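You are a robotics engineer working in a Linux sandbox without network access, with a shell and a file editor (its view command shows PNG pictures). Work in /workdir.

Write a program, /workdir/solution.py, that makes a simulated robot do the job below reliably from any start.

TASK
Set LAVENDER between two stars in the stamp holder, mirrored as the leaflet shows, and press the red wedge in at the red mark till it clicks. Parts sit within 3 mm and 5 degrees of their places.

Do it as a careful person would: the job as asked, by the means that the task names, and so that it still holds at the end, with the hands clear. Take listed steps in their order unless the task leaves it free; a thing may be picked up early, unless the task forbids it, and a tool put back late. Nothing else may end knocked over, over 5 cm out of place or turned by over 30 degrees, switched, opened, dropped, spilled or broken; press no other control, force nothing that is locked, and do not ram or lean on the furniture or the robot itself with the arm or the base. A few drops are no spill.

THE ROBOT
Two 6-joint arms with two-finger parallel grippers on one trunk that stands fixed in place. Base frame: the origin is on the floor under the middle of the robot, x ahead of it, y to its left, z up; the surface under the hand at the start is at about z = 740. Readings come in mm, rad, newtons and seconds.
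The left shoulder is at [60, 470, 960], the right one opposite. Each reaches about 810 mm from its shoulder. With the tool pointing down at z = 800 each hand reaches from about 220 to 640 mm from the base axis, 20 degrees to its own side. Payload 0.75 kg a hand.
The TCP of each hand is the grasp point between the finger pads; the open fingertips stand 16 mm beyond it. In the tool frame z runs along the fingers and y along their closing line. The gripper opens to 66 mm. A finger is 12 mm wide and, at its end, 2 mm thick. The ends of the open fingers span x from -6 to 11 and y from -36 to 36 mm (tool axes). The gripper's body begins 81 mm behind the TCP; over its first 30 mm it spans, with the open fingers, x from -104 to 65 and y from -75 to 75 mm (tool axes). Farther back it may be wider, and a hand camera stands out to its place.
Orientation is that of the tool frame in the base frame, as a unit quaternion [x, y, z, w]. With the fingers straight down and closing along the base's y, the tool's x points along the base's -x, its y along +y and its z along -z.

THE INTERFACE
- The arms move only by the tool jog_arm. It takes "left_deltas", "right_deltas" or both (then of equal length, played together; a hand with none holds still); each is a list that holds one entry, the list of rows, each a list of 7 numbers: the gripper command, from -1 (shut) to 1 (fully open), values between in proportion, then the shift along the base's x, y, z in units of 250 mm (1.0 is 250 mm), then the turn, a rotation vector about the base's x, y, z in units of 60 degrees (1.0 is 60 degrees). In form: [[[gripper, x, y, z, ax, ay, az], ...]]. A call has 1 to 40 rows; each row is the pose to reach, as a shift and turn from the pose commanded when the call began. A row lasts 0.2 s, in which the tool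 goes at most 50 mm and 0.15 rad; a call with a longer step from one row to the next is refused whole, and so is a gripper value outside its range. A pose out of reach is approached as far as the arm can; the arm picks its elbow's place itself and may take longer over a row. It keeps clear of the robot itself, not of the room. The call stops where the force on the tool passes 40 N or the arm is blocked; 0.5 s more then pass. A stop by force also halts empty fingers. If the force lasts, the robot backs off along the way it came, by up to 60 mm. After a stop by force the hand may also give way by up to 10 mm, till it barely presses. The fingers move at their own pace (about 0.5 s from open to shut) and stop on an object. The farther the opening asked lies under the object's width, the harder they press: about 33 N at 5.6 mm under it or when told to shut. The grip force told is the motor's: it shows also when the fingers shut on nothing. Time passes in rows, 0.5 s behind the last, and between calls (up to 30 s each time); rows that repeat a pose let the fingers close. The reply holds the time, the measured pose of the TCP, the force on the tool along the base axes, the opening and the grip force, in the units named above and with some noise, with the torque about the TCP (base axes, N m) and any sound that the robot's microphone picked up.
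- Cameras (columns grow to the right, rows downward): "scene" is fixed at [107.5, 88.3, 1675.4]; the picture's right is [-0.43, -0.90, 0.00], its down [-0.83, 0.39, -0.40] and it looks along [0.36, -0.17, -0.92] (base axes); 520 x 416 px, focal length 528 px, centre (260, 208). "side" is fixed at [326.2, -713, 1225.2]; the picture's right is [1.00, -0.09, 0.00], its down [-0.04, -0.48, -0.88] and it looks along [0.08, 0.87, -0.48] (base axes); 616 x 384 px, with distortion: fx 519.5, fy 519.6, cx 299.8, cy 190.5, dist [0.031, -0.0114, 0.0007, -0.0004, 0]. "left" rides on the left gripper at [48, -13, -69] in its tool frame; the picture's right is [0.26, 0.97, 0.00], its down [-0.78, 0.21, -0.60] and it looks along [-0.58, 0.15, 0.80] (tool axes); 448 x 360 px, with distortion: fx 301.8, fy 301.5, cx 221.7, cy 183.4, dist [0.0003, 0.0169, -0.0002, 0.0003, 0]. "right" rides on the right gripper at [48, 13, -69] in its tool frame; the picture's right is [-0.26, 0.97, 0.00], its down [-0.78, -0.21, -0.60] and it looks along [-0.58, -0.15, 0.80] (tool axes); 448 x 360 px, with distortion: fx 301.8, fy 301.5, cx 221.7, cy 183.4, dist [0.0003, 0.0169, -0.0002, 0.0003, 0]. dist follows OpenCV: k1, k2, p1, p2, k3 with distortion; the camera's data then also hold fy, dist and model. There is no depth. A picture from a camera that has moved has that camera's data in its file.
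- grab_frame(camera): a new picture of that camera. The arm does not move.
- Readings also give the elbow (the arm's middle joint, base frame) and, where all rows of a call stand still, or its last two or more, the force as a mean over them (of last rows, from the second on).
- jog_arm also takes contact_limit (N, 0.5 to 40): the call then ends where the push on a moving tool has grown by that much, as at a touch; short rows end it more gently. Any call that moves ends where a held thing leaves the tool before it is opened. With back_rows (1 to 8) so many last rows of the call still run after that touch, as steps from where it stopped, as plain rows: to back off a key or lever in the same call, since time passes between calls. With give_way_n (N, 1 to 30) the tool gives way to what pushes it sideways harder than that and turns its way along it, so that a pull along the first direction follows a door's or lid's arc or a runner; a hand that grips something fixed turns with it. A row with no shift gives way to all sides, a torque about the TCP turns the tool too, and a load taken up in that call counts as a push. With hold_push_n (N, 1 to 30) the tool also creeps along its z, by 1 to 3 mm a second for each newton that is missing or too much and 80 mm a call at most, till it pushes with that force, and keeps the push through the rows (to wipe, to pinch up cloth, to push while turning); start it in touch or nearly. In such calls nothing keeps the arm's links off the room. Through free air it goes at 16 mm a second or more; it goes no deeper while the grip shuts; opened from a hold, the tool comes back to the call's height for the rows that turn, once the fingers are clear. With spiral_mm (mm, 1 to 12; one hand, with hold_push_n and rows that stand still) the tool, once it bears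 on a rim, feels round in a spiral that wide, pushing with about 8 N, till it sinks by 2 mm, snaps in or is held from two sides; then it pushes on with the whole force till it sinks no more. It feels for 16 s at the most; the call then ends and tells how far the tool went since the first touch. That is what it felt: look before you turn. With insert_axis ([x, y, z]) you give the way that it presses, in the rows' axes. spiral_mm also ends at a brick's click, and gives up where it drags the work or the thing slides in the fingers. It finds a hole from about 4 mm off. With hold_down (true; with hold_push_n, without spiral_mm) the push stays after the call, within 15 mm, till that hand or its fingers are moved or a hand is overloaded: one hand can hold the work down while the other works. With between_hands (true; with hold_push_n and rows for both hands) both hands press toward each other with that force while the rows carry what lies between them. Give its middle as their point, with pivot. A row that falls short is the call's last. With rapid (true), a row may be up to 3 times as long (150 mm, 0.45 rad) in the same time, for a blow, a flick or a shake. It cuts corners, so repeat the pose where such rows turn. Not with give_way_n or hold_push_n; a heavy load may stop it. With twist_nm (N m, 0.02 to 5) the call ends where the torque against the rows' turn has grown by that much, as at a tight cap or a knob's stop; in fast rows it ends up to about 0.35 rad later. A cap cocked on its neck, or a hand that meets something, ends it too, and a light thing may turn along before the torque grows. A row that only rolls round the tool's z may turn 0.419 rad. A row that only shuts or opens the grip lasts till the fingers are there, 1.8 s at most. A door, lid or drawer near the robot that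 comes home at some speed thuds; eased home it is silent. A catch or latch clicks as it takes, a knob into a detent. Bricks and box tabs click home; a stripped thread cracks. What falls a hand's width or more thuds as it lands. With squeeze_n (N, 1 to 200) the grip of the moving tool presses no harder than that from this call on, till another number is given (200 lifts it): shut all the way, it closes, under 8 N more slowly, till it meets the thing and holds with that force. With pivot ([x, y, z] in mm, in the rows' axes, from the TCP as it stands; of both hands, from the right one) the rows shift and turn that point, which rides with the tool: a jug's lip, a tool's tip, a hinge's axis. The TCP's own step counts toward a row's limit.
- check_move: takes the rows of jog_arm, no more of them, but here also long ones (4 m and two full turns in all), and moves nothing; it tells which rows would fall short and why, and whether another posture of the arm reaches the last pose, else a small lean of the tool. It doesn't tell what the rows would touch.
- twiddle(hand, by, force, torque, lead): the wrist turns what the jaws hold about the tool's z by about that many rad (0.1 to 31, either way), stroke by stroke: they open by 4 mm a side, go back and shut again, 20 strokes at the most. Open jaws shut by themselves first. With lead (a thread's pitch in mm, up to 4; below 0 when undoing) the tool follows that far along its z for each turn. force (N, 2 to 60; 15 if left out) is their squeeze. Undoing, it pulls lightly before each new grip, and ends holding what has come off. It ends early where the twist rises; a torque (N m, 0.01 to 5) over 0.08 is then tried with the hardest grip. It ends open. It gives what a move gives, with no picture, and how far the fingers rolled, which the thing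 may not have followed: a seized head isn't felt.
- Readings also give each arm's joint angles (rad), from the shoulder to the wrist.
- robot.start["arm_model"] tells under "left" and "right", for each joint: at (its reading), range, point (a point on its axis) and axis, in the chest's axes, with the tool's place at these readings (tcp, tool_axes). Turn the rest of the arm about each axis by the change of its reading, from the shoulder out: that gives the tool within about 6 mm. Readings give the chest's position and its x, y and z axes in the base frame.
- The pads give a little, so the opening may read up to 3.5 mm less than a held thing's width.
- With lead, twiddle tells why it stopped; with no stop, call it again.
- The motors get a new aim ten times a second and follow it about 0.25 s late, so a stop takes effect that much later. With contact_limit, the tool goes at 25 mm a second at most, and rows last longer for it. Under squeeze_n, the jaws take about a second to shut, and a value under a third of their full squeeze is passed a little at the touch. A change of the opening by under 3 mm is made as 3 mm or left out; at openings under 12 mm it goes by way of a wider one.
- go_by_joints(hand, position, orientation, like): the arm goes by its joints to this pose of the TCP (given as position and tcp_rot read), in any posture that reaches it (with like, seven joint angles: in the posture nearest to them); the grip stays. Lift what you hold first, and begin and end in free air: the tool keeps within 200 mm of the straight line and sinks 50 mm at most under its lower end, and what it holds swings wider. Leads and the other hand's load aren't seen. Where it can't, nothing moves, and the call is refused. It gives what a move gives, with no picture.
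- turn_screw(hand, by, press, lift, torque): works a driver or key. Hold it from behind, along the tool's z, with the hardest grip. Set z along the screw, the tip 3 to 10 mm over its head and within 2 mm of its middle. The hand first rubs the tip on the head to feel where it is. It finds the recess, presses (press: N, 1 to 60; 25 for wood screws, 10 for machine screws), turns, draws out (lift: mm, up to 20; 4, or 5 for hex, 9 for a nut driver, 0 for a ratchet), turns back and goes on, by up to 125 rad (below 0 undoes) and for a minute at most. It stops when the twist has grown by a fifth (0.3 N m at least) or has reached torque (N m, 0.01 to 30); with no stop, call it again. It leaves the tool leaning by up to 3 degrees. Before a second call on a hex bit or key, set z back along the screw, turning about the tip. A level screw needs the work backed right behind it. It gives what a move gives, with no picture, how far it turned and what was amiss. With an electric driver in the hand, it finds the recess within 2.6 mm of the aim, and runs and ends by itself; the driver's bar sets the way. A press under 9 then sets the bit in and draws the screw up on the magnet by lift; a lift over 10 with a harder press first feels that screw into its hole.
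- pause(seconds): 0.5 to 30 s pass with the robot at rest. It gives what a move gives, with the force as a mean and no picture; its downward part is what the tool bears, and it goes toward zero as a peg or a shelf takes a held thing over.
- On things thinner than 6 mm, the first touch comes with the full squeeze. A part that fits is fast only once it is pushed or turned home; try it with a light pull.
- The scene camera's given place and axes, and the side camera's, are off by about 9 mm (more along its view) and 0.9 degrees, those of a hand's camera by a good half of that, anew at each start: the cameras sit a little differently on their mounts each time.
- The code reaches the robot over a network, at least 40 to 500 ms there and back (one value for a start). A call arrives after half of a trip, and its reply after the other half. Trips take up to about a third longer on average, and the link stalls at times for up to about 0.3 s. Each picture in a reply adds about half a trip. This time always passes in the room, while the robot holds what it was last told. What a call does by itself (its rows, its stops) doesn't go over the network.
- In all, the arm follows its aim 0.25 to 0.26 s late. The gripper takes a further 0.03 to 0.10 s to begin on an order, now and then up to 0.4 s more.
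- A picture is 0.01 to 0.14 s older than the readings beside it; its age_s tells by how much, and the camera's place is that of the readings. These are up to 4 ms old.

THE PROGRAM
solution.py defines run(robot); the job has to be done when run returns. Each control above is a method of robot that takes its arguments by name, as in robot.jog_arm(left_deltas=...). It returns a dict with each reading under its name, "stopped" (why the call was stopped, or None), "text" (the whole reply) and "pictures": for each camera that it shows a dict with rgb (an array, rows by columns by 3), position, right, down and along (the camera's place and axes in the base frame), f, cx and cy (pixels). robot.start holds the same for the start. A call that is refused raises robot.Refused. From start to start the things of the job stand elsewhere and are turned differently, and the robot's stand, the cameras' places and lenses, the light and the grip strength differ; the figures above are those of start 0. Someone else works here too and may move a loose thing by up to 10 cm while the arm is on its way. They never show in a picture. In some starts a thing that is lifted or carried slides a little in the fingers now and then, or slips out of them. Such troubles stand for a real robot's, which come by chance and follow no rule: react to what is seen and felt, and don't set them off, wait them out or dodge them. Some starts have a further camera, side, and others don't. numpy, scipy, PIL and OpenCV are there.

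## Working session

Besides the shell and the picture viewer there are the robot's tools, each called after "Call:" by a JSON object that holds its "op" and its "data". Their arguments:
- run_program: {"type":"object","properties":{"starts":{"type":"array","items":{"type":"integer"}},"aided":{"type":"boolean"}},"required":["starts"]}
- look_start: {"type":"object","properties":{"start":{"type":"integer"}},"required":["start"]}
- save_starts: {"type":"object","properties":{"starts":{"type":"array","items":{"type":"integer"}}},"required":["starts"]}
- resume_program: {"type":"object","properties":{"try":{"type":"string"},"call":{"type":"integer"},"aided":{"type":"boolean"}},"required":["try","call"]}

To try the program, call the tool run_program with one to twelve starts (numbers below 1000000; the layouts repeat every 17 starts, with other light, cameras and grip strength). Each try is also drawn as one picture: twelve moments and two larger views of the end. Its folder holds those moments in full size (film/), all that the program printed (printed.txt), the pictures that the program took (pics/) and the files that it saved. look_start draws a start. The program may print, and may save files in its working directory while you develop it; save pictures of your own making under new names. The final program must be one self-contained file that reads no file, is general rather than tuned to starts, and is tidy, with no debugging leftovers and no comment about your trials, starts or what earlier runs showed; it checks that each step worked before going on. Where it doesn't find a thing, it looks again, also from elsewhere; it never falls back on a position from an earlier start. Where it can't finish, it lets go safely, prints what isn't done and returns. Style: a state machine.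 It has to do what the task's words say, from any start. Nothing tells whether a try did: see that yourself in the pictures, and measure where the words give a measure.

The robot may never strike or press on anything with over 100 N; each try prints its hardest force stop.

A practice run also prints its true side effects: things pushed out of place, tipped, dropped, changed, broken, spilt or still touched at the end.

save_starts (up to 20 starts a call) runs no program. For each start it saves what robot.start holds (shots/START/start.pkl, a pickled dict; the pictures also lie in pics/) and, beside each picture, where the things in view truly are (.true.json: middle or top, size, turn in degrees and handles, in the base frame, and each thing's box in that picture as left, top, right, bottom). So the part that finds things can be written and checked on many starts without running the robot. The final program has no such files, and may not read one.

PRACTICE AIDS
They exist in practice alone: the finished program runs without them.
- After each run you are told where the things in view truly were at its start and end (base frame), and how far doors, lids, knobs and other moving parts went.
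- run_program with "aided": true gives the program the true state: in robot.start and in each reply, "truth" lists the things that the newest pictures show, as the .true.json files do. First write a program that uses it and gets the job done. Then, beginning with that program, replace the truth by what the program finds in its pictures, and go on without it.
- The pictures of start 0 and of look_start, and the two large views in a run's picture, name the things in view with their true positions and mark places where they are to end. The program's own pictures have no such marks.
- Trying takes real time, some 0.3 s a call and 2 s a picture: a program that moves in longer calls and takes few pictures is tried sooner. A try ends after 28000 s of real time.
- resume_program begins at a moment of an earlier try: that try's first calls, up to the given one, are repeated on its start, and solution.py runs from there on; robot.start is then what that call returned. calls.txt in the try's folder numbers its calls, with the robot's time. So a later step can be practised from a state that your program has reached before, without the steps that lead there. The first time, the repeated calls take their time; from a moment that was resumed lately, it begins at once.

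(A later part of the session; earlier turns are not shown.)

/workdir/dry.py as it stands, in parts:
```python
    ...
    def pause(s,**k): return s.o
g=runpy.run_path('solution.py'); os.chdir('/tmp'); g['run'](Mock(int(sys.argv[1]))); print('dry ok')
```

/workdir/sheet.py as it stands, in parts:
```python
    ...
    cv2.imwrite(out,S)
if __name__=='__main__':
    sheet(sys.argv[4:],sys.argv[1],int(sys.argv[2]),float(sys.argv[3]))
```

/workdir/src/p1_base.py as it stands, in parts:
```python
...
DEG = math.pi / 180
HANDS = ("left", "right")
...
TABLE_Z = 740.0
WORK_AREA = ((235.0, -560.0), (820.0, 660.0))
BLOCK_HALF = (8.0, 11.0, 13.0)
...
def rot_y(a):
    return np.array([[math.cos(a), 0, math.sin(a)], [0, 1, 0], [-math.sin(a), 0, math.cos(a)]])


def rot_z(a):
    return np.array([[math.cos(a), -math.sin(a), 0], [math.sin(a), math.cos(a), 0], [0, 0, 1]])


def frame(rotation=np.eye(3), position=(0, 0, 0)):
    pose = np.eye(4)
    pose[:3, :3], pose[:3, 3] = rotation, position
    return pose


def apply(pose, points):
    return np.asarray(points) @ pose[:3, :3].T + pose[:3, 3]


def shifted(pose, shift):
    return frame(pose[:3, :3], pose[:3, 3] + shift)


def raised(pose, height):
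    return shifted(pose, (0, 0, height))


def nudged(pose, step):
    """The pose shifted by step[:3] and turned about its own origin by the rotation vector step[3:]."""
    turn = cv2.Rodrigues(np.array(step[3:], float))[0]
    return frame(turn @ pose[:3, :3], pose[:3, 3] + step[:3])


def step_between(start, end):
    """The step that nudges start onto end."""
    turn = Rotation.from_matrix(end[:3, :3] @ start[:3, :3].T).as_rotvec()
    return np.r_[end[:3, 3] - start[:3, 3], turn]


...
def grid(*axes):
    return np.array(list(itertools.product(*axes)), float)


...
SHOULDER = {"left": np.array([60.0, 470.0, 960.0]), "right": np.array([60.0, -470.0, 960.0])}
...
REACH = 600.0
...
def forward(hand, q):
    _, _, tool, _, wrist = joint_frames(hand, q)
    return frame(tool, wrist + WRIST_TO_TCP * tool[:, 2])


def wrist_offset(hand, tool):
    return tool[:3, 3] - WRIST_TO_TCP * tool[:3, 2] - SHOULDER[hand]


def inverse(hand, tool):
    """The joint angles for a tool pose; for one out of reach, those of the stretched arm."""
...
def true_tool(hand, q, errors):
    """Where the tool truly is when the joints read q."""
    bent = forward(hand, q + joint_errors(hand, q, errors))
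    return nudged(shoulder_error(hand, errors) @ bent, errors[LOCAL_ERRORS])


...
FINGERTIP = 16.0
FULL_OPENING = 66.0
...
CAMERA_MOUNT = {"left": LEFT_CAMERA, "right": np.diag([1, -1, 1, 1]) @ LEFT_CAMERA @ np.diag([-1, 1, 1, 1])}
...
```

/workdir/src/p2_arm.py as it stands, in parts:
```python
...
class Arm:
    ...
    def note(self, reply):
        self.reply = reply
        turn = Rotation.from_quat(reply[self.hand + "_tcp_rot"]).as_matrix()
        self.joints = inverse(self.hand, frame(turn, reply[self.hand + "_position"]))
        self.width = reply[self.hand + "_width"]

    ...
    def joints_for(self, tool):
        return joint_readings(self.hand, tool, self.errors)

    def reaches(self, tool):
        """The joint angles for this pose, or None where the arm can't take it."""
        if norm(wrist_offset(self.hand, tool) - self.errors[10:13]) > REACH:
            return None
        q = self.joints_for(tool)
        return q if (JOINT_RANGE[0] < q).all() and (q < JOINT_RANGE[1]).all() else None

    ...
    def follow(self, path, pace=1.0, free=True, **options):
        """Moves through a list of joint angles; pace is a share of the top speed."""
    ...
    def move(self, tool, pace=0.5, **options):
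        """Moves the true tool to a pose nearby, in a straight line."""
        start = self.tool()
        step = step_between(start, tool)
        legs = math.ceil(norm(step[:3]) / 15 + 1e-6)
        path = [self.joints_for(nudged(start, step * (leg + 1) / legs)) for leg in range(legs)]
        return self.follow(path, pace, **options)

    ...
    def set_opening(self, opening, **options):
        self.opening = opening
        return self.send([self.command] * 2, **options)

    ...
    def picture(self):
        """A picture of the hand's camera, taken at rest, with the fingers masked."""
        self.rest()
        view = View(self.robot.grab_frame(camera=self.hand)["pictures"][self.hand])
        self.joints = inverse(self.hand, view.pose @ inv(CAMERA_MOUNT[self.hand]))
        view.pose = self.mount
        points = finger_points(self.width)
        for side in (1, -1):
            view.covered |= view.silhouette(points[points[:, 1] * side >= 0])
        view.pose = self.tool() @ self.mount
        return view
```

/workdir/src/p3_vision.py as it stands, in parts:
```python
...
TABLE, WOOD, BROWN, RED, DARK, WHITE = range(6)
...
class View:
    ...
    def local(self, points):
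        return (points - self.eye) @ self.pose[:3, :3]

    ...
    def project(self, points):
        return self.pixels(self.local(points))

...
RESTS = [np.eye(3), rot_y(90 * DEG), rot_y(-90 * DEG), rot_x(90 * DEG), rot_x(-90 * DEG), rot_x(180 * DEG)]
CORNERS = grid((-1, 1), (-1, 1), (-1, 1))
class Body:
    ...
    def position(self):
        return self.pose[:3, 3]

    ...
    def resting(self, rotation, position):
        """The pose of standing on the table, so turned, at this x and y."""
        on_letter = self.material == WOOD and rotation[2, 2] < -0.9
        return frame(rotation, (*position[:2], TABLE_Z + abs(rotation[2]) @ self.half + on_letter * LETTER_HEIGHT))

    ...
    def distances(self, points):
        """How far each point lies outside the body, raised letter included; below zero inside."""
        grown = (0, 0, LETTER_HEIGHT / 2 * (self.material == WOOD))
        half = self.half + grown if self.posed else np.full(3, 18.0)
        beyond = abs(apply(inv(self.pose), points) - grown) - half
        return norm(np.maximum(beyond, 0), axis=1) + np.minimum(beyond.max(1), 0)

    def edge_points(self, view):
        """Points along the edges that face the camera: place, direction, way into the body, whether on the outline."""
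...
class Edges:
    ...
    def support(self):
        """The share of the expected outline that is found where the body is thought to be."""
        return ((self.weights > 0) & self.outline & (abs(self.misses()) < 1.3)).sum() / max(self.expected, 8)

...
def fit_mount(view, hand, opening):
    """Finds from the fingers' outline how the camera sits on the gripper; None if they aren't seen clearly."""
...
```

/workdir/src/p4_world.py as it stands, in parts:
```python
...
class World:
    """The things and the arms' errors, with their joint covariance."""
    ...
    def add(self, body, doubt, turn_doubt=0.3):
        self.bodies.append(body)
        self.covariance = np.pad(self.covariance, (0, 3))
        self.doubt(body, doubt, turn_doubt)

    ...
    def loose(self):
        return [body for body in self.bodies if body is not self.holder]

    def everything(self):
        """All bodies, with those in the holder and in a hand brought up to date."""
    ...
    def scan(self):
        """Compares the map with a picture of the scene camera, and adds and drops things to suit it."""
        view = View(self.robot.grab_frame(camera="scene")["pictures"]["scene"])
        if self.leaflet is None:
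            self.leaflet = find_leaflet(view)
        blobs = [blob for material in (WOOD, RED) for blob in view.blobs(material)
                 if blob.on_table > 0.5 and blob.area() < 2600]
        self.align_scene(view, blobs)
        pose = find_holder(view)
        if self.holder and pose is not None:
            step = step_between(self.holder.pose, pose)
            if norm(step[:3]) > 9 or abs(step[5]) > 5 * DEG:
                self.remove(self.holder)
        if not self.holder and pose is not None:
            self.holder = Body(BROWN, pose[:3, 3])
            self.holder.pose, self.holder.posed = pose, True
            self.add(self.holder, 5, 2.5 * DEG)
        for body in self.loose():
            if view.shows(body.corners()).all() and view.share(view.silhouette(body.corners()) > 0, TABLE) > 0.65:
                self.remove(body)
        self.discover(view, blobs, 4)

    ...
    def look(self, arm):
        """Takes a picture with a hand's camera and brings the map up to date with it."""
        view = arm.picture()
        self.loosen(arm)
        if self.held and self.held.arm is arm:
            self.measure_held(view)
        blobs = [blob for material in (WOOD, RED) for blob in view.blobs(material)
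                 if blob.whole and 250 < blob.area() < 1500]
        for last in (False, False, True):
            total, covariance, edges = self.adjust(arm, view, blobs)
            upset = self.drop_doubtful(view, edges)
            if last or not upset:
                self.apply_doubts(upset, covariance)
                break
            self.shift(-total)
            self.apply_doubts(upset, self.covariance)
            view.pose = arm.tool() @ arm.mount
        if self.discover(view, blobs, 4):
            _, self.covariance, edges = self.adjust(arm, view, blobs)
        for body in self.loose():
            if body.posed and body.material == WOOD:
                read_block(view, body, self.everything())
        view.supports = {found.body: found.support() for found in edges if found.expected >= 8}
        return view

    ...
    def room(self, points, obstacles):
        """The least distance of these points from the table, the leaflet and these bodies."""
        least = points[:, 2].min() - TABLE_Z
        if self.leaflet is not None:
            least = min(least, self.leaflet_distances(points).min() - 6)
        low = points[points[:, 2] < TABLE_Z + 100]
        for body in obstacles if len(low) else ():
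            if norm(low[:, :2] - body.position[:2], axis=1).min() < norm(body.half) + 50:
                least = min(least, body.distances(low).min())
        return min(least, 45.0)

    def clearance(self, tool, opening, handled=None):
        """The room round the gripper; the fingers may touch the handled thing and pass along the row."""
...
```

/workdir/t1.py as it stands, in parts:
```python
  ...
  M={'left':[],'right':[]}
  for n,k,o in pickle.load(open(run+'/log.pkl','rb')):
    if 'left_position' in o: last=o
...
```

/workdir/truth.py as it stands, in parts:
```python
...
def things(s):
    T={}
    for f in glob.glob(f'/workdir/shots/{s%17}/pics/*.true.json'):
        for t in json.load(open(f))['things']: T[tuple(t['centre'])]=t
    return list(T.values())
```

```bash
cd /workdir/src && df -h /workdir | tail -1 && ls ../runs/008_start10/pics | head -8 && cat > p5_plan.py <<'E'
# ---------------------------------------------------------------- planning

POINTING_DOWN = np.diag([-1.0, 1.0, -1.0])
PAD_MIDDLE = np.array([1.5, 0.0, FINGERTIP])
GRASP_DEPTH = 8.5
PITCHES = (0, 12, -12, 22, -22, 30, -30, 36, -36, 45, -45, 52, -52)
SPARE_OPENING = 14.0
HOVER = 38.0


class Grasp:
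    """A hand and its tool's pose in the frame of the thing that it holds."""

    def __init__(self, arm, body, rest, quarter, pitch):
        half = abs(rest) @ body.half
        turn = rot_z(quarter * 90 * DEG) @ POINTING_DOWN @ rot_y(pitch * DEG)
        tip = np.array([0, 0, max(half[2] - GRASP_DEPTH, 0)])
        self.arm, self.pitch = arm, pitch
        self.tool = frame(rest.T) @ frame(turn, tip - turn @ PAD_MIDDLE)
        self.width = 2 * half[1 - quarter % 2]


def grasps_of(world, body, rests):
    return [Grasp(arm, body, rest, quarter, pitch)
            for arm in world.arms.values() for rest in rests for quarter in range(4) for pitch in PITCHES]


def hover_over(tool):
    """Where the tool waits and looks before it goes down to this pose."""
    way = np.array([0, 0, 1]) - tool[:3, 2]
    return shifted(tool, HOVER * way / way[2])


def effort(world, body, arm, tool, opening):
    """How awkward it is to have the tool at this pose, with room for the hover; infinite where it can't be."""
    if tool[2, 2] > -0.57 or abs(tool[2, 1]) > 0.1:
        return math.inf
    q = arm.reaches(tool)
    if q is None or arm.reaches(hover_over(tool)) is None:
        return math.inf
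    room = world.clearance(tool, opening, body)
    if room < 0.8:
        return math.inf
    stretch = norm(wrist_offset(arm.hand, tool))
    return ((math.acos(min(-tool[2, 2], 1)) / (30 * DEG)) ** 2 + max(0, stretch - 565) / 20 + 2 / room
            + max(0, abs(q[5]) - 2.6) + max(0, 0.6 - q[4]) * 3)


def free_spots(world, body, count=5):
    """Places on the table with room round them, spread over what the arms reach."""
    places = grid(np.arange(290, 560, 20), np.arange(-420, 421, 20), (TABLE_Z + 13,))
    others = [other for other in world.bodies if other is not body]
    room = np.min([other.distances(places) for other in others] + [np.full(len(places), 70)], 0)
    spots = []
    for wish in ((330, 0), (350, 90), (350, -90), (390, 260), (390, -260))[:count]:
        scores = room - 0.25 * norm(places[:, :2] - wish, axis=1) - 1000 * (room < 30)
        for spot in spots:
            scores -= 1000 * (norm(places - spot, axis=1) < 45)
        spots.append(places[scores.argmax()])
    return spots


def plan_move(world, body, goals):
    """The next move of a thing towards one of its goal poses, as (grasp, pose to take it at, pose to leave it in).

    It searches backwards from the goals through resting poses on the table. Returns None if there is no way.
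    """
    grasps = grasps_of(world, body, RESTS[:1] if body.upright else RESTS)
    known = {}

    def cost(key, pose, grasp):
        if (key, grasp) not in known:
            known[key, grasp] = effort(world, body, grasp.arm, pose @ grasp.tool, grasp.width + SPARE_OPENING)
        return known[key, grasp]

    def cheapest(grasp, poses):
        return min(((cost(key, pose, grasp) + rest, pose) for key, pose, rest in poses),
                   key=lambda entry: entry[0], default=(math.inf, None))

    here = [(("here", slack), nudged(body.pose, (0, 0, 0, 0, 0, slack * DEG)), abs(slack) / 5)
            for slack in (0, 10, -10, 20, -20)]
    ends = [(("goal", i), pose, rest) for i, (pose, rest) in enumerate(goals)]
    usable = [grasp for grasp in grasps if abs(grasp.tool[1, 1]) > 0.9 and abs(grasp.pitch) < 40]
    stages = [body.resting(rot_z(yaw * DEG) @ rest, spot) for spot in free_spots(world, body)
              for rest in (RESTS[:1] if body.upright else RESTS[:5]) for yaw in range(0, 360, 30)]
    for _ in range(5):
        onward = {grasp: cheapest(grasp, ends) for grasp in usable}
        onward = {grasp: entry for grasp, entry in onward.items() if entry[0] < math.inf}
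        moves = [(rest + taking[0], grasp, taking[1], target) for grasp, (rest, target) in onward.items()
                 for taking in [cheapest(grasp, here)] if taking[0] < math.inf]
        if moves:
            return min(moves, key=lambda move: move[0])[1:]
        ends = [(i, pose, min((cost(i, pose, grasp) + rest for grasp, (rest, _) in onward.items()), default=math.inf))
                for i, pose in enumerate(stages)]
        ends, usable = [end for end in ends if end[2] < math.inf], grasps
    return None


def plan_view(world, arm, point, distance, variety=0):
    """A tool pose whose camera has this point in the free part of its picture, or None."""
    bearing = math.atan2(*(point - SHOULDER[arm.hand])[1::-1])
    sight = arm.mount[:3, 3] + distance * arm.mount[:3, :3] @ (0, -0.25, 0.97)
    swings = np.roll((0, 50, -50), variety)
    for pitch, swing in itertools.product((10, -5, -20, -35, -50), swings):
        turn = rot_z(bearing + swing * DEG) @ POINTING_DOWN @ rot_y(pitch * DEG)
        tool = frame(turn, point - turn @ sight)
        if (arm.reaches(tool) is not None and norm(wrist_offset(arm.hand, tool)) < REACH - 15
                and world.clearance(tool, FULL_OPENING) > 30):
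            return tool
    return None


def lifted(arm, q, height, back):
    """The joint angles with the tool so much higher and nearer to the shoulder."""
    tool = raised(forward(arm.hand, q), height)
    wrist = wrist_offset(arm.hand, tool)
    back += max(0, norm(wrist) - REACH + 5)
    return inverse(arm.hand, shifted(tool, -back * wrist * (1, 1, 0) / norm(wrist[:2])))


def plan_route(world, arm, goal):
    """Joint angles to pass through on the way to a goal, clear of everything known."""
    held = world.held if world.held and world.held.arm is arm else None
    others = [body for body in world.everything() if body is not held]

    def room(q):
        tool = true_tool(arm.hand, q, arm.errors)
        load = world.room(apply(tool @ held.seat, CORNERS * held.half), others) if held else math.inf
        return min(world.clearance(tool, round(arm.width)), load)

    def least_room(path):
        least = math.inf
        for a, b in zip([arm.joints] + path, path):
            steps = math.ceil(abs(b - a) @ (20, 20, 15, 7, 8, 5)) + 1
            least = min(least, *map(room, np.linspace(a, b, steps + 1)[1:]))
        return least

    enough = min(22.0, room(arm.joints) - 1, room(goal) - 1)
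    near = abs(goal - arm.joints).max() < 0.25
    routes = []
    for height, back in ((0, 0), (30, 0), (65, 0), (65, 110), (130, 0), (130, 150), (230, 150))[0 if near else 1:]:
        path = [lifted(arm, q, height, back) for q in (arm.joints, goal) if height] + [goal]
        if back:
            path = [lifted(arm, arm.joints, 40, 0), *path[:2], lifted(arm, goal, 40, 0), goal]
        routes.append((least_room(path), path))
        if routes[-1][0] >= enough:
            break
    return max(routes, key=lambda route: route[0])[1]


def parking(hand):
    return np.array([math.copysign(50 * DEG, SHOULDER[hand][1]), -0.33, 1.95, 0.0, 1.5, 0.0])


E
python3 - <<'E'
def sub(f,a,b):
    s=open(f).read(); assert s.count(a)==1,(f,a,s.count(a)); open(f,'w').write(s.replace(a,b))
sub('p4_world.py','''        least = points[:, 2].min() - TABLE_Z
''','''        least = min(points[:, 2].min() - TABLE_Z, WALL_X - points[:, 0].max(),
                    np.max([points[:, 0] - STAND_EDGE_X, points[:, 2] - STAND_Z], 0).min())
''')
sub('p4_world.py','from the table, the leaflet and these bodies','from the furniture, the leaflet and these bodies')
sub('p1_base.py','WORK_AREA =','WALL_X = 850.0\nSTAND_EDGE_X, STAND_Z = 215.0, 800.0\nWORK_AREA =')
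E
cat > harness.py <<'E'


# ======== dev harness
import pickle, traceback, time as _time
np.set_printoptions(precision=2, suppress=True, linewidth=200)
_LOGF = open('dev.txt', 'w')
def dbg(*a):
    print(*a, file=_LOGF, flush=True)
class _Rec:
    def __init__(s, r):
        s._r = r; s.start = r.start; s.Refused = r.Refused; s.log = [('start', {}, s._strip(r.start))]; s.truth = {}
    def _strip(s, o):
        o = dict(o)
        if o.get('pictures'):
            o['pictures'] = {c: dict(p, rgb=cv2.imencode('.png', p['rgb'])[1]) for c, p in o['pictures'].items()}
        return o
    def __getattr__(s, n):
        f = getattr(s._r, n)
        def g(**k):
            o = f(**k)
            if not getattr(s._r, 'mock', 0): s.log.append((n, k, s._strip(o)))
            else: s.log.append(None)
            if o.get('truth'): s.truth = o['truth']
            if n == 'jog_arm':
                extra = [l for l in o['text'].split('\n') if any(w in l.lower() for w in ('reach', 'sound', 'click', 'thud', 'heard', 'left the', 'slip'))]
                if o['stopped'] or extra: dbg('   !! call', len(s.log) - 1, o['stopped'], extra)
            return o
        return g
_look = World.look
def _yaw(p): return math.degrees(math.atan2(p[1, 0], p[0, 0]))
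def _dlook(self, arm):
    t = _time.time(); before = arm.tool(); e0 = arm.errors.copy()
    v = _look(self, arm)
    d = step_between(true_tool(arm.hand, arm.joints, e0), arm.tool())
    dbg('  look', len(self.robot.log) - 1, arm.hand, 'corr', d[:3].round(1), (d[3:] / DEG).round(1), 'sup', ' '.join(f"{b.letter or ['','?','H','W'][b.material]}{s:.1f}" for b, s in v.supports.items()),
        'n', len(self.bodies), ('held %.2f' % self.held.support) if self.held else '')
    hook = globals().get('HOOK')
    if hook: hook(self, arm, v, len(self.robot.log) - 1)
    return v
World.look = _dlook
_run = run
def run(robot):
    r = _Rec(robot)
    try:
        _run(r)
    except Exception:
        traceback.print_exc(); dbg(traceback.format_exc())
    finally:
        if not getattr(robot, 'mock', 0): pickle.dump(r.log, open('log.pkl', 'wb'))
E
cat > x1.py <<'E'
class Job:
    def __init__(self, robot):
        self.robot, self.world = robot, World(robot)
        self.arms = self.world.arms
        self.active = None
        self.calibrated = set()

    def park(self, arm):
        arm.follow(plan_route(self.world, arm, parking(arm.hand)))
        if self.active is arm:
            self.active = None

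    def travel(self, arm, tool):
        if self.active not in (None, arm):
            self.park(self.active)
        self.active = arm
        return arm.follow(plan_route(self.world, arm, arm.joints_for(tool)), pace=0.9)

    def prepare(self):
        for arm in self.arms.values():
            q = parking(arm.hand)
            pose = forward(arm.hand, q)
            arm.opening = 40.0
            arm.follow([q])
            arm.note(self.robot.go_by_joints(hand=arm.hand, position=pose[:3, 3].tolist(),
                                             orientation=Rotation.from_matrix(pose[:3, :3]).as_quat().tolist()))
            arm.command, arm.lag_bias = q, 0 * arm.lag_bias
        self.world.scan()

    def view_from(self, arm, point, distance, variety=0):
        tool = plan_view(self.world, arm, point, distance, variety)
        if tool is None:
            return False
        self.travel(arm, tool)
        if arm.hand not in self.calibrated:
            mount = fit_mount(arm.picture(), arm.hand, arm.width)
            dbg('mount', None if mount is None else step_between(CAMERA_MOUNT[arm.hand], mount))
            if mount is not None:
                arm.mount = mount
                self.calibrated.add(arm.hand)
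            arm.set_opening(FULL_OPENING)
        self.world.look(arm)
        return True

    def survey(self):
        w = self.world
        for arm in self.arms.values():
            sh = SHOULDER[arm.hand]
            near = sorted(w.loose(), key=lambda b: norm(b.position - sh))[:7]
            middle = np.mean([b.position for b in near], 0)
            self.view_from(arm, middle, 300)
            self.view_from(arm, middle, 220, 1)
            self.view_from(arm, w.holder.position, 230, 2)
            tried = []
            while True:
                todo = [b for b in w.loose() if (not b.posed or (b.material == WOOD and b.certainty < 0.1)) and b not in tried
                        and min(SHOULDER.values(), key=lambda s: norm(b.position - s)) is sh]
                if not todo:
                    break
                b = min(todo, key=lambda b: norm(b.position - arm.tool()[:3, 3]))
                tried.append(b)
                self.view_from(arm, b.position, 185, len(tried))
        self.park(self.active)

def show(w):
    for b in w.bodies:
        dbg('   ', ['', 'wood', 'holder', 'red'][b.material], b.letter, b.position.round(1), 'yaw', round(_yaw(b.pose), 1), 'up', b.pose[2, :3].round(), b.posed, round(b.certainty, 2))
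    dbg('leaflet', None if w.leaflet is None else (w.leaflet[:3, 3], _yaw(w.leaflet)))

def run(robot):
    j = Job(robot)
    j.prepare()
    show(j.world)
    j.survey()
    show(j.world)
    j.world.scan()
    print(''.join(sorted(b.letter or '?' for b in j.world.loose() if b.material == WOOD)), [b.posed for b in j.world.bodies if b.material != WOOD])
E
cat > ../build.sh <<'E'
#!/bin/bash
# build.sh [job file] : dev build with harness
cd /workdir/src; cat p1_base.py p2_arm.py p3_vision.py p4_world.py p5_plan.py "$@" harness.py > ../solution.py
E
chmod +x ../build.sh; cd ..; ./build.sh x1.py
cat > replay.py <<'E'
"""replay.py RUN [call numbers to draw]: runs solution.py against the logged replies"""
import sys,pickle,os,cv2,numpy as np,glob
run=glob.glob('/workdir/runs/'+sys.argv[1])[0]; draw=[int(a) for a in sys.argv[2:] if a.isdigit()]
log=pickle.load(open(run+'/log.pkl','rb'))
def un(o):
    o=dict(o)
    if o.get('pictures'): o['pictures']={c:dict(p,rgb=cv2.imdecode(p['rgb'],1)) for c,p in o['pictures'].items()}
    return o
class Stop(BaseException): pass
class Mock:
    mock=1
    class Refused(Exception): pass
    def __init__(s): s.start=un(log[0][2]); s.i=0
    def __getattr__(s,n):
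        def g(**k):
            s.i+=1
            if s.i>=len(log) or (draw and s.i>max(draw)+1 and 'all' not in sys.argv): raise Stop
            if log[s.i][0]!=n or log[s.i][1].get('camera')!=k.get('camera'): print('diverged at',s.i,n,log[s.i][0]); raise Stop
            return un(log[s.i][2])
        return g
os.makedirs('/tmp/rp',exist_ok=True); os.chdir('/tmp/rp')
src=open(run+'/solution.py' if 'old' in sys.argv else '/workdir/solution.py').read()
G={'__name__':'sol'};exec(compile(src,'solution.py','exec'),G)
PAL=np.array([[80,160,80],[120,210,240],[30,70,130],[0,0,255],[40,40,40],[255,255,255]],np.uint8)
ims=[]
def picture(w,v,n,sc=1.5):
    base=PAL[v.labels] if 'labels' in sys.argv else v.rgb[...,::-1].astype(np.uint8)
    im=cv2.resize(base,None,fx=sc,fy=sc,interpolation=cv2.INTER_CUBIC)
    f=lambda p:tuple(int(x) for x in np.clip((p+0.5)*sc-0.5,-5000,5000)*16)
    for b in w.everything():
        P,_,_,o=b.edge_points(v)
        if not len(P): continue
        W=G['apply'](b.pose,P)
        for p in v.project(W[v.local(W)[:,2]>15]): cv2.circle(im,f(p),10,(255,255,0) if b.posed else (255,0,255),-1,cv2.LINE_AA,4)
        if v.local(b.position)[2]>20: cv2.putText(im,b.letter or '',tuple(x//16+14 for x in f(v.project(b.position))),0,.5,(0,0,255),1)
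    for c in cv2.findContours(v.covered,cv2.RETR_EXTERNAL,cv2.CHAIN_APPROX_SIMPLE)[0]: cv2.polylines(im,[(c*sc).astype(np.int32)],True,(0,255,255),1)
    cv2.putText(im,str(n),(5,20),0,.7,(255,255,255),2)
    return cv2.resize(im,(672,540))
def hook(w,arm,v,n):
    if n in draw: ims.append(picture(w,v,n))
    if n in draw and os.environ.get('X'): exec(open('/workdir/'+os.environ['X']).read(),dict(G,w=w,arm=arm,v=v,n=n))
G['HOOK']=hook
try: G['run'](Mock())
except Stop: pass
if ims:
    c=3 if len(ims)>4 else 2 if len(ims)>1 else 1
    while len(ims)%c: ims.append(ims[0]*0)
    cv2.imwrite('/workdir/v/a.png',np.vstack([np.hstack(ims[i:i+c]) for i in range(0,len(ims),c)]))
E
python3 -c "
import os;os.chdir('/tmp')
exec(open('/workdir/solution.py').read())
for h in HANDS: print(forward(h,parking(h)))"
```

```text
/dev/vda        252G  2.2G   79G   3% /
000_left.json
000_left.png
000_right.json
000_right.png
000_scene.json
000_scene.png
000_side.json
000_side.png
[[  -0.64   -0.77    0.01  229.1 ]
 [  -0.77    0.64    0.02  671.53]
 [  -0.02    0.     -1.   1048.65]
 [   0.      0.      0.      1.  ]]
[[  -0.64    0.77    0.01  229.1 ]
 [   0.77    0.64   -0.02 -671.53]
 [  -0.02    0.     -1.   1048.65]
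 [   0.      0.      0.      1.  ]]
```

Call:
{"op": "run_program", "data": {"starts": [0,1,11]}}

```text
start 0: the program ran to its end; ended at 85 s after 46 calls; force stops 0; side effects: none; picture: runs/010_start0/film.png
truly, at the start (base frame, mm): stamp holder middle [530.0, 2.0, 757.0], turned -80.0 degrees; star block middle [438.0, -52.0, 754.0], turned 51.0 degrees; letter r block middle [620.0, -69.0, 754.0], turned 168.0 degrees; letter e block middle [473.0, -149.0, 754.0], turned 131.0 degrees; letter d block middle [305.0, 257.0, 754.0], turned 131.0 degrees; letter n block middle [359.0, -213.0, 754.0], turned 34.0 degrees; letter e block middle [407.0, 17.0, 754.0], turned 56.0 degrees; letter v block middle [349.0, 52.0, 754.0], turned -79.0 degrees; letter a block middle [522.0, 242.0, 754.0], turned 146.0 degrees; letter l block middle [355.0, -149.0, 754.0], turned 16.0 degrees; star block middle [433.0, 274.0, 754.0], turned 109.0 degrees; locking wedge middle [340.0, -51.0, 746.0], turned 31.0 degrees; letter t block middle [450.0, -195.0, 754.0], turned 2.0 degrees; letter p block middle [445.0, 100.0, 754.0], turned -81.0 degrees; letter m block middle [450.0, 195.0, 754.0], turned -173.0 degrees
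truly, at the end (base frame, mm): stamp holder middle [530.0, 2.0, 757.0], turned -80.0 degrees; star block middle [438.0, -52.0, 754.0], turned 51.0 degrees; letter r block middle [620.0, -69.0, 754.0], turned 168.0 degrees; letter e block middle [473.0, -149.0, 754.0], turned 131.0 degrees; letter d block middle [305.0, 257.0, 754.0], turned 131.0 degrees; letter n block middle [359.0, -213.0, 754.0], turned 34.0 degrees; letter e block middle [407.0, 17.0, 754.0], turned 56.0 degrees; letter v block middle [349.0, 52.0, 754.0], turned -79.0 degrees; letter a block middle [522.0, 242.0, 754.0], turned 146.0 degrees; letter l block middle [355.0, -149.0, 754.0], turned 16.0 degrees; star block middle [433.0, 274.0, 754.0], turned 109.0 degrees; locking wedge middle [340.0, -51.0, 746.0], turned 31.0 degrees
**ADEELMNPRTV [True, np.True_]

start 1: the program ran to its end; ended at 95 s after 53 calls; force stops 0; side effects: none; picture: runs/010_start1/film.png
truly, at the start (base frame, mm): stamp holder middle [612.0, 276.0, 757.0], turned 91.0 degrees; star block middle [728.0, 506.0, 754.0], turned -108.0 degrees; letter r block middle [408.0, 246.0, 754.0], turned -23.0 degrees; letter e block middle [364.0, 41.0, 754.0], turned -175.0 degrees; letter d block middle [451.0, 213.0, 754.0], turned -119.0 degrees; letter n block middle [491.0, -52.0, 754.0], turned 5.0 degrees; letter e block middle [433.0, -18.0, 754.0], turned -178.0 degrees; letter v block middle [443.0, 507.0, 754.0], turned -63.0 degrees; letter a block middle [456.0, 372.0, 754.0], turned -85.0 degrees; letter l block middle [439.0, 92.0, 754.0], turned -54.0 degrees; star block middle [651.0, 477.0, 754.0], turned 162.0 degrees; locking wedge middle [545.0, 86.0, 746.0], turned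 -9.0 degrees; letter p block middle [495.0, 300.0, 754.0], turned -81.0 degrees; letter m block middle [500.0, 395.0, 754.0], turned -173.0 degrees; letter t block middle [500.0, 5.0, 754.0], turned 2.0 degrees
truly, at the end (base frame, mm): stamp holder middle [612.0, 276.0, 757.0], turned 91.0 degrees; star block middle [728.0, 506.0, 754.0], turned -108.0 degrees; letter r block middle [408.0, 246.0, 754.0], turned -23.0 degrees; letter e block middle [364.0, 41.0, 754.0], turned -175.0 degrees; letter d block middle [451.0, 213.0, 754.0], turned -119.0 degrees; letter n block middle [491.0, -52.0, 754.0], turned 5.0 degrees; letter e block middle [433.0, -18.0, 754.0], turned -178.0 degrees; letter v block middle [443.0, 507.0, 754.0], turned -63.0 degrees; letter a block middle [456.0, 372.0, 754.0], turned -85.0 degrees; letter l block middle [439.0, 92.0, 754.0], turned -54.0 degrees; star block middle [651.0, 477.0, 754.0], turned 162.0 degrees; locking wedge middle [545.0, 86.0, 746.0], turned -9.0 degrees
**??ADEELNPRT [True, np.True_]

start 11: the program ran to its end; ended at 78 s after 42 calls; force stops 0; side effects: none; picture: runs/010_start11/film.png
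truly, at the start (base frame, mm): stamp holder middle [475.0, 94.0, 757.0], turned 1.0 degrees; star block middle [491.0, 260.0, 754.0], turned 99.0 degrees; letter r block middle [495.0, -121.0, 754.0], turned 179.0 degrees; letter e block middle [561.0, -11.0, 754.0], turned -5.0 degrees; letter d block middle [570.0, 189.0, 754.0], turned 180.0 degrees; letter n block middle [550.0, -135.0, 754.0], turned -127.0 degrees; letter e block middle [534.0, -214.0, 754.0], turned 46.0 degrees; letter v block middle [492.0, 29.0, 754.0], turned -85.0 degrees; letter a block middle [477.0, 187.0, 754.0], turned 107.0 degrees; letter l block middle [616.0, -107.0, 754.0], turned -142.0 degrees; star block middle [382.0, -87.0, 754.0], turned -63.0 degrees; locking wedge middle [433.0, -29.0, 757.0], turned -64.0 degrees; letter t block middle [450.0, -145.0, 754.0], turned 2.0 degrees; letter p block middle [445.0, 150.0, 754.0], turned -81.0 degrees; letter m block middle [450.0, 245.0, 754.0], turned -173.0 degrees
truly, at the end (base frame, mm): stamp holder middle [475.0, 94.0, 757.0], turned 1.0 degrees; star block middle [491.0, 260.0, 754.0], turned 99.0 degrees; letter r block middle [495.0, -121.0, 754.0], turned 179.0 degrees; letter e block middle [561.0, -11.0, 754.0], turned -5.0 degrees; letter d block middle [570.0, 189.0, 754.0], turned 180.0 degrees; letter n block middle [550.0, -135.0, 754.0], turned -127.0 degrees; letter e block middle [534.0, -214.0, 754.0], turned 46.0 degrees; letter v block middle [492.0, 29.0, 754.0], turned -85.0 degrees; letter a block middle [477.0, 187.0, 754.0], turned 107.0 degrees; letter l block middle [616.0, -107.0, 754.0], turned -142.0 degrees; star block middle [382.0, -87.0, 754.0], turned -63.0 degrees; locking wedge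 middle [433.0, -29.0, 757.0], turned -64.0 degrees
**ADEELMNPRTV [True, False]
```

```bash
cd /workdir
cat runs/010_start0/dev.txt; grep -v "None \[" runs/010_start1/dev.txt;  grep -v "wood None" runs/010_start11/dev.txt
```

```text
    holder None [528.2  -8.8 757. ] yaw -80.8 up [0. 0. 1.] True 0.0
    wood None [309.2 248.3 753. ] yaw 0.0 up [0. 0. 1.] False 0.0
    wood None [436.9 264.5 753. ] yaw 0.0 up [0. 0. 1.] False 0.0
    wood None [351.1  44.2 753. ] yaw 0.0 up [0. 0. 1.] False 0.0
    wood None [452.3 185.6 753. ] yaw 0.0 up [0. 0. 1.] False 0.0
    wood None [446.6  90.9 753. ] yaw 0.0 up [0. 0. 1.] False 0.0
    wood None [408.4   9.1 753. ] yaw 0.0 up [0. 0. 1.] False 0.0
    wood None [525.3 231.2 753. ] yaw 0.0 up [0. 0. 1.] False 0.0
    wood None [ 353.9 -155.   753. ] yaw 0.0 up [0. 0. 1.] False 0.0
    wood None [ 357.5 -218.4  753. ] yaw 0.0 up [0. 0. 1.] False 0.0
    wood None [437.2 -60.  753. ] yaw 0.0 up [0. 0. 1.] False 0.0
    wood None [ 448.2 -202.7  753. ] yaw 0.0 up [0. 0. 1.] False 0.0
    wood None [ 470.9 -157.1  753. ] yaw 0.0 up [0. 0. 1.] False 0.0
    wood None [618.2 -79.4 753. ] yaw 0.0 up [0. 0. 1.] False 0.0
    red None [337.7 -57.2 757. ] yaw 0.0 up [0. 0. 1.] False 0.0
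leaflet (array([669.7 , -14.97, 740.  ]), 3.0000000000000004)
mount [-1.26  1.    0.88 -0.    0.01 -0.01]
  look 11 left corr [ 1.  -8.2  1.5] [-0.1 -0.2  0.1] sup H1.0 *0.9 M0.0 P0.0 n 15 
  look 14 left corr [ 0.1  1.1 -0.7] [-0.2 -0.2  0.1] sup H1.0 V0.0 M1.0 P0.9 E0.9 ?0.9 W0.7 n 15 
  look 17 left corr [ 1.3 -1.6 -2.3] [-0.4  0.8  0.3] sup H0.9 E0.9 ?0.9 n 15 
  look 20 left corr [ 0.1 -1.   0.4] [ 0.2 -0.1  0. ] sup H0.9 M1.0 A1.0 n 15 
  look 23 left corr [-1.1  0.  -1.8] [ 0.2  0.1 -0.1] sup D0.8 *1.0 M0.8 A0.9 n 15 
  look 26 left corr [ 0.3 -0.6  0.6] [-0.2  0.3 -0.1] sup H0.9 V1.0 P1.0 E0.9 *1.0 W0.5 n 15 
mount [-2.71 -0.79 -0.25  0.   -0.    0.01]
  look 34 right corr [ 0.9 -7.4  0.5] [-2.3 -3.  -0.9] sup H1.0 P0.9 E0.9 A0.9 L1.0 *1.0 T1.0 E0.9 W0.6 n 15 
  look 37 right corr [-0.1  0.  -1. ] [-0.   0.   0.1] sup H0.7 E0.8 L0.8 N0.9 *1.0 T1.0 E1.0 ?0.9 n 15 
  look 40 right corr [ 0.9 -1.2  0.2] [ 0.1 -0.2 -0. ] sup H1.0 M0.7 P0.9 E1.0 A1.0 *1.0 R0.9 n 15 
  look 43 right corr [0.3 0.5 0.7] [-0.1  0.6  0.1] sup H1.0 V1.0 E0.7 L0.9 N1.0 *1.0 E0.9 W0.6 n 15 
    holder None [530.8  -7.  757. ] yaw -80.5 up [0. 0. 1.] True 0.0
    wood D [307.3 250.8 753. ] yaw 131.3 up [0. 0. 1.] True 0.54
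    wood * [436.  267.3 753. ] yaw 109.2 up [0. 0. 1.] True 0.3
    wood V [350.   44.7 753. ] yaw -79.4 up [0. 0. 1.] True 0.1
    wood M [452.4 187.6 753. ] yaw -173.1 up [0. 0. 1.] True 0.24
    wood P [446.4  92.2 753. ] yaw -82.0 up [0. 0. 1.] True 0.18
    wood E [407.5   9.2 753. ] yaw 54.9 up [0. 0. 1.] True 0.26
    wood A [525.  233.6 753. ] yaw 145.9 up [0. 0. 1.] True 0.09
    wood L [ 353.6 -157.1  753. ] yaw 16.1 up [0. 0. 1.] True 0.45
    wood N [ 357.5 -221.4  753. ] yaw 32.3 up [0. 0. 1.] True 0.18
    wood * [437.3 -60.5 753. ] yaw 50.2 up [0. 0. 1.] True 0.38
    wood T [ 448.7 -204.3  753. ] yaw 1.1 up [0. 0. 1.] True 0.32
    wood E [ 471.9 -158.8  753. ] yaw 130.0 up [0. 0. 1.] True 0.21
    wood R [620.5 -78.9 753. ] yaw 165.9 up [0. 0. 1.] True 0.14
    red None [339.1 -58.9 746. ] yaw 30.9 up [-1.  0.  0.] True 0.0
leaflet (array([669.7 , -14.97, 740.  ]), 3.0000000000000004)
leaflet (array([731.38, 210.26, 740.  ]), -8.0)
mount [-2.49  3.32  2.61 -0.   -0.   -0.  ]
  look 11 left corr [-1.  -3.6  8.4] [ 0.6  1.8 -0.2] sup H1.0 R0.0 D0.0 P0.0 n 15 
  look 14 left corr [-3.9 -0.1 -4.4] [ 0.3 -0.8 -0.6] sup H1.0 R0.9 ?1.0 D0.9 P0.8 W1.0 n 15 
  look 17 left corr [ 3.3  0.1 -1.2] [0.2 0.5 0. ] sup H1.0 P0.8 n 15 
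  look 20 left corr [-1.1  0.5  0.5] [-0.  -0.1 -0.1] sup H1.0 A0.0 P0.9 n 15 
  look 23 left corr [ 0.6 -1.8 -1.6] [ 0.2 -0.4 -0.7] sup H0.7 A1.0 P0.9 n 15 
  look 26 left corr [-0.2  0.5  0.5] [0.1 0.1 0.3] sup A0.9 ?0.9 n 15 
  look 29 left corr [-0.6  0.4 -0.3] [-0.1  0.2 -0. ] sup H1.0 *1.0 n 15 
  look 32 left corr [-0.9 -0.3 -0.1] [0.  0.1 0.1] sup *1.0 n 15 
  look 35 left corr [ 1.  -1.1 -1.3] [ 0.2 -0.3  0.2] sup L0.0 D1.0 N0.9 T1.0 W0.6 n 15 
  look 38 left corr [ 0.3 -0.1 -0.5] [ 0.  -0.1 -0. ] sup E0.0 L1.0 T1.0 n 15 
mount [ 1.94 -1.57 -1.81  0.01  0.   -0.  ]
  look 47 right corr [-4.8 -6.9  0.9] [-0.1 -1.8 -0.9] sup H1.0 E0.9 E0.0 L1.0 D0.9 N0.9 T0.9 P1.0 W1.0 n 15 
  look 50 right corr [ 0.5  0.  -0.7] [ 0.1 -0.  -0.2] sup H1.0 E0.0 E0.8 L1.0 D0.9 N0.7 T0.8 P0.8 W0.8 n 15 
    wood E [361.2  30.8 753. ] yaw -174.7 up [0. 0. 1.] True 0.52
    wood E [430.4 -28.2 753. ] yaw -177.7 up [0. 0. 1.] True 0.34
    wood R [405.4 237.4 753. ] yaw -22.9 up [0. 0. 1.] True 0.2
    wood L [436.5  81.8 753. ] yaw -53.9 up [0. 0. 1.] True 0.3
    wood D [448.3 203.7 753. ] yaw -118.6 up [0. 0. 1.] True 0.33
    wood N [489.4 -62.7 753. ] yaw 5.4 up [0. 0. 1.] True 0.13
    wood A [453.1 364.1 753. ] yaw -84.5 up [0. 0. 1.] True 0.09
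    wood T [498.3  -5.4 753. ] yaw 2.2 up [0. 0. 1.] True 0.29
    wood P [492.5 291.8 753. ] yaw -81.5 up [0. 0. 1.] True 0.2
    wood * [648.8 470.6 753. ] yaw 162.0 up [0. 0. 1.] True 0.61
    wood * [727.  500.2 753. ] yaw 71.7 up [0. 0. 1.] True 0.43
leaflet (array([731.38, 210.26, 740.  ]), -8.0)
    holder None [479.5  98.9 757. ] yaw 0.4 up [0. 0. 1.] True 0.0
    red None [438.6 -23.6 757. ] yaw 0.0 up [0. 0. 1.] False 0.0
leaflet (array([690.47, 178.81, 740.  ]), -6.000000000000001)
mount [-10.14  -4.95   7.11  -0.     0.     0.  ]
  look 11 left corr [-1.6  3.   0.4] [-1.  -0.3 -5.4] sup H1.0 P0.0 ?1.0 A1.0 *1.0 n 15 
  look 14 left corr [ 2.7  1.5 -0.7] [-0.4  0.4  0.3] sup H0.9 P0.8 ?1.0 A1.0 ?1.0 D0.0 n 15 
  look 17 left corr [-0.4 -0.9  0.8] [-0.1  0.3 -0. ] sup H0.8 P0.9 ?0.8 A1.0 D0.9 n 15 
  look 20 left corr [0.5 1.2 0.2] [ 0.  -0.  -0.3] sup H0.9 V0.0 ?0.9 E0.0 ?0.9 n 15 
  look 23 left corr [-0.8 -0.9 -0.2] [ 0.2 -0.1  0.2] sup H1.0 P0.7 M0.0 A1.0 *1.0 D0.9 n 15 
mount [-2.56 -0.92 -2.38 -0.   -0.   -0.  ]
  look 30 right corr [-2.4  4.2  0.4] [ 2.9  1.1 -1. ] sup H1.0 T1.0 R0.0 E0.9 V1.0 ?0.9 E1.0 ?1.0 n 15 
  look 33 right corr [ 2.5 -1.3  1. ] [-0.1  0.7  0. ] sup H0.7 T0.9 R1.0 P0.9 V1.0 N0.9 A1.0 E0.9 L0.0 D1.0 n 15 
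  look 36 right corr [-1.  -0.3 -0.8] [-0.3  0.4  0. ] sup H0.9 P0.7 V1.0 A0.9 *0.9 E0.9 D1.0 n 15 
  look 39 right corr [-0.3  0.2  0.1] [ 0.2 -0.1  0. ] sup H0.5 *1.0 T1.0 R0.9 V0.8 N1.0 E0.9 L1.0 n 15 
    holder None [478.3  98.8 757. ] yaw 0.8 up [0. 0. 1.] True 0.0
    wood * [384.5 -82.6 753. ] yaw 116.6 up [0. 0. 1.] True 0.68
    wood T [ 452.9 -140.8  753. ] yaw 1.7 up [0. 0. 1.] True 0.64
    wood R [ 497.9 -116.7  753. ] yaw 178.8 up [0. 0. 1.] True 0.14
    wood P [448.7 154.8 753. ] yaw -80.9 up [0. 0. 1.] True 0.21
    wood E [ 536.9 -209.9  753. ] yaw 45.5 up [0. 0. 1.] True 0.25
    wood V [495.6  33.8 753. ] yaw -85.1 up [0. 0. 1.] True 0.08
    wood M [453.6 249.8 753. ] yaw -172.0 up [0. 0. 1.] True 0.28
    wood N [ 552.9 -130.6  753. ] yaw 51.8 up [0. 0. 1.] True 0.18
    wood A [480.9 191.9 753. ] yaw 107.7 up [0. 0. 1.] True 0.15
    wood * [494.9 265.1 753. ] yaw 98.9 up [0. 0. 1.] True 0.43
    wood E [564.3  -6.8 753. ] yaw -6.2 up [0. 0. 1.] True 0.31
    wood L [ 619.3 -103.   753. ] yaw -143.4 up [0. 0. 1.] True 0.24
    wood D [573.5 193.7 753. ] yaw 179.2 up [0. 0. 1.] True 0.27
    red None [438.6 -23.6 757. ] yaw 0.0 up [0. 0. 1.] False 0.0
leaflet (array([690.47, 178.81, 740.  ]), -6.000000000000001)
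```

```bash
cd /workdir && python3 replay.py 010_start11 11 30 33 36
```

```text
Traceback (most recent call last):
  File "/workdir/replay.py", line 4, in <module>
    log=pickle.load(open(run+'/log.pkl','rb'))
                    ~~~~^^^^^^^^^^^^^^^^^^^^^
FileNotFoundError: [Errno 2] No such file or directory: '/workdir/runs/010_start11/log.pkl'
```

View /workdir/v/a.png

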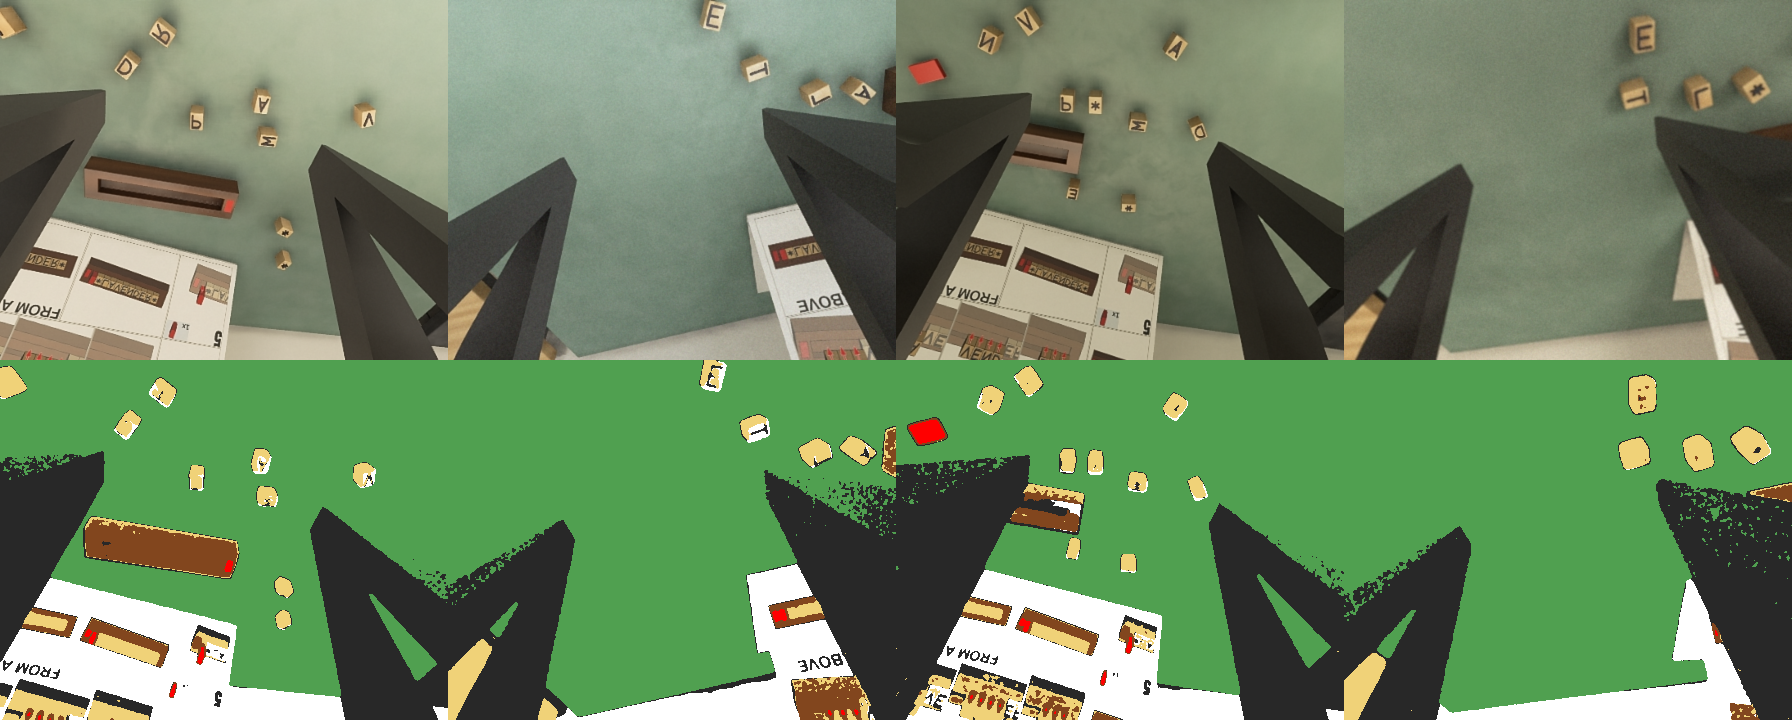

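```bash
cd /workdir && sed -i "s/getattr(s._r, 'mock', 0)/'HOOK' in globals()/; s/getattr(robot, 'mock', 0)/'HOOK' in globals()/" src/harness.py && grep -n HOOK src/harness.py && python3 - <<'E'
s=open('src/p4_world.py').read()
a='''        view.supports = {found.body: found.support() for found in edges if found.expected >= 8}
'''
s=s.replace(a,'').replace('''        for body in self.loose():
            if body.posed and body.material == WOOD:''',a+'''        for body in self.loose():
            if body.posed and body.material == WOOD:''')
open('src/p4_world.py','w').write(s)
E
./build.sh x1.py
```

```text
21:            if not 'HOOK' in globals(): s.log.append((n, k, s._strip(o)))
37:    hook = globals().get('HOOK')
49:        if not 'HOOK' in globals(): pickle.dump(r.log, open('log.pkl', 'wb'))
```

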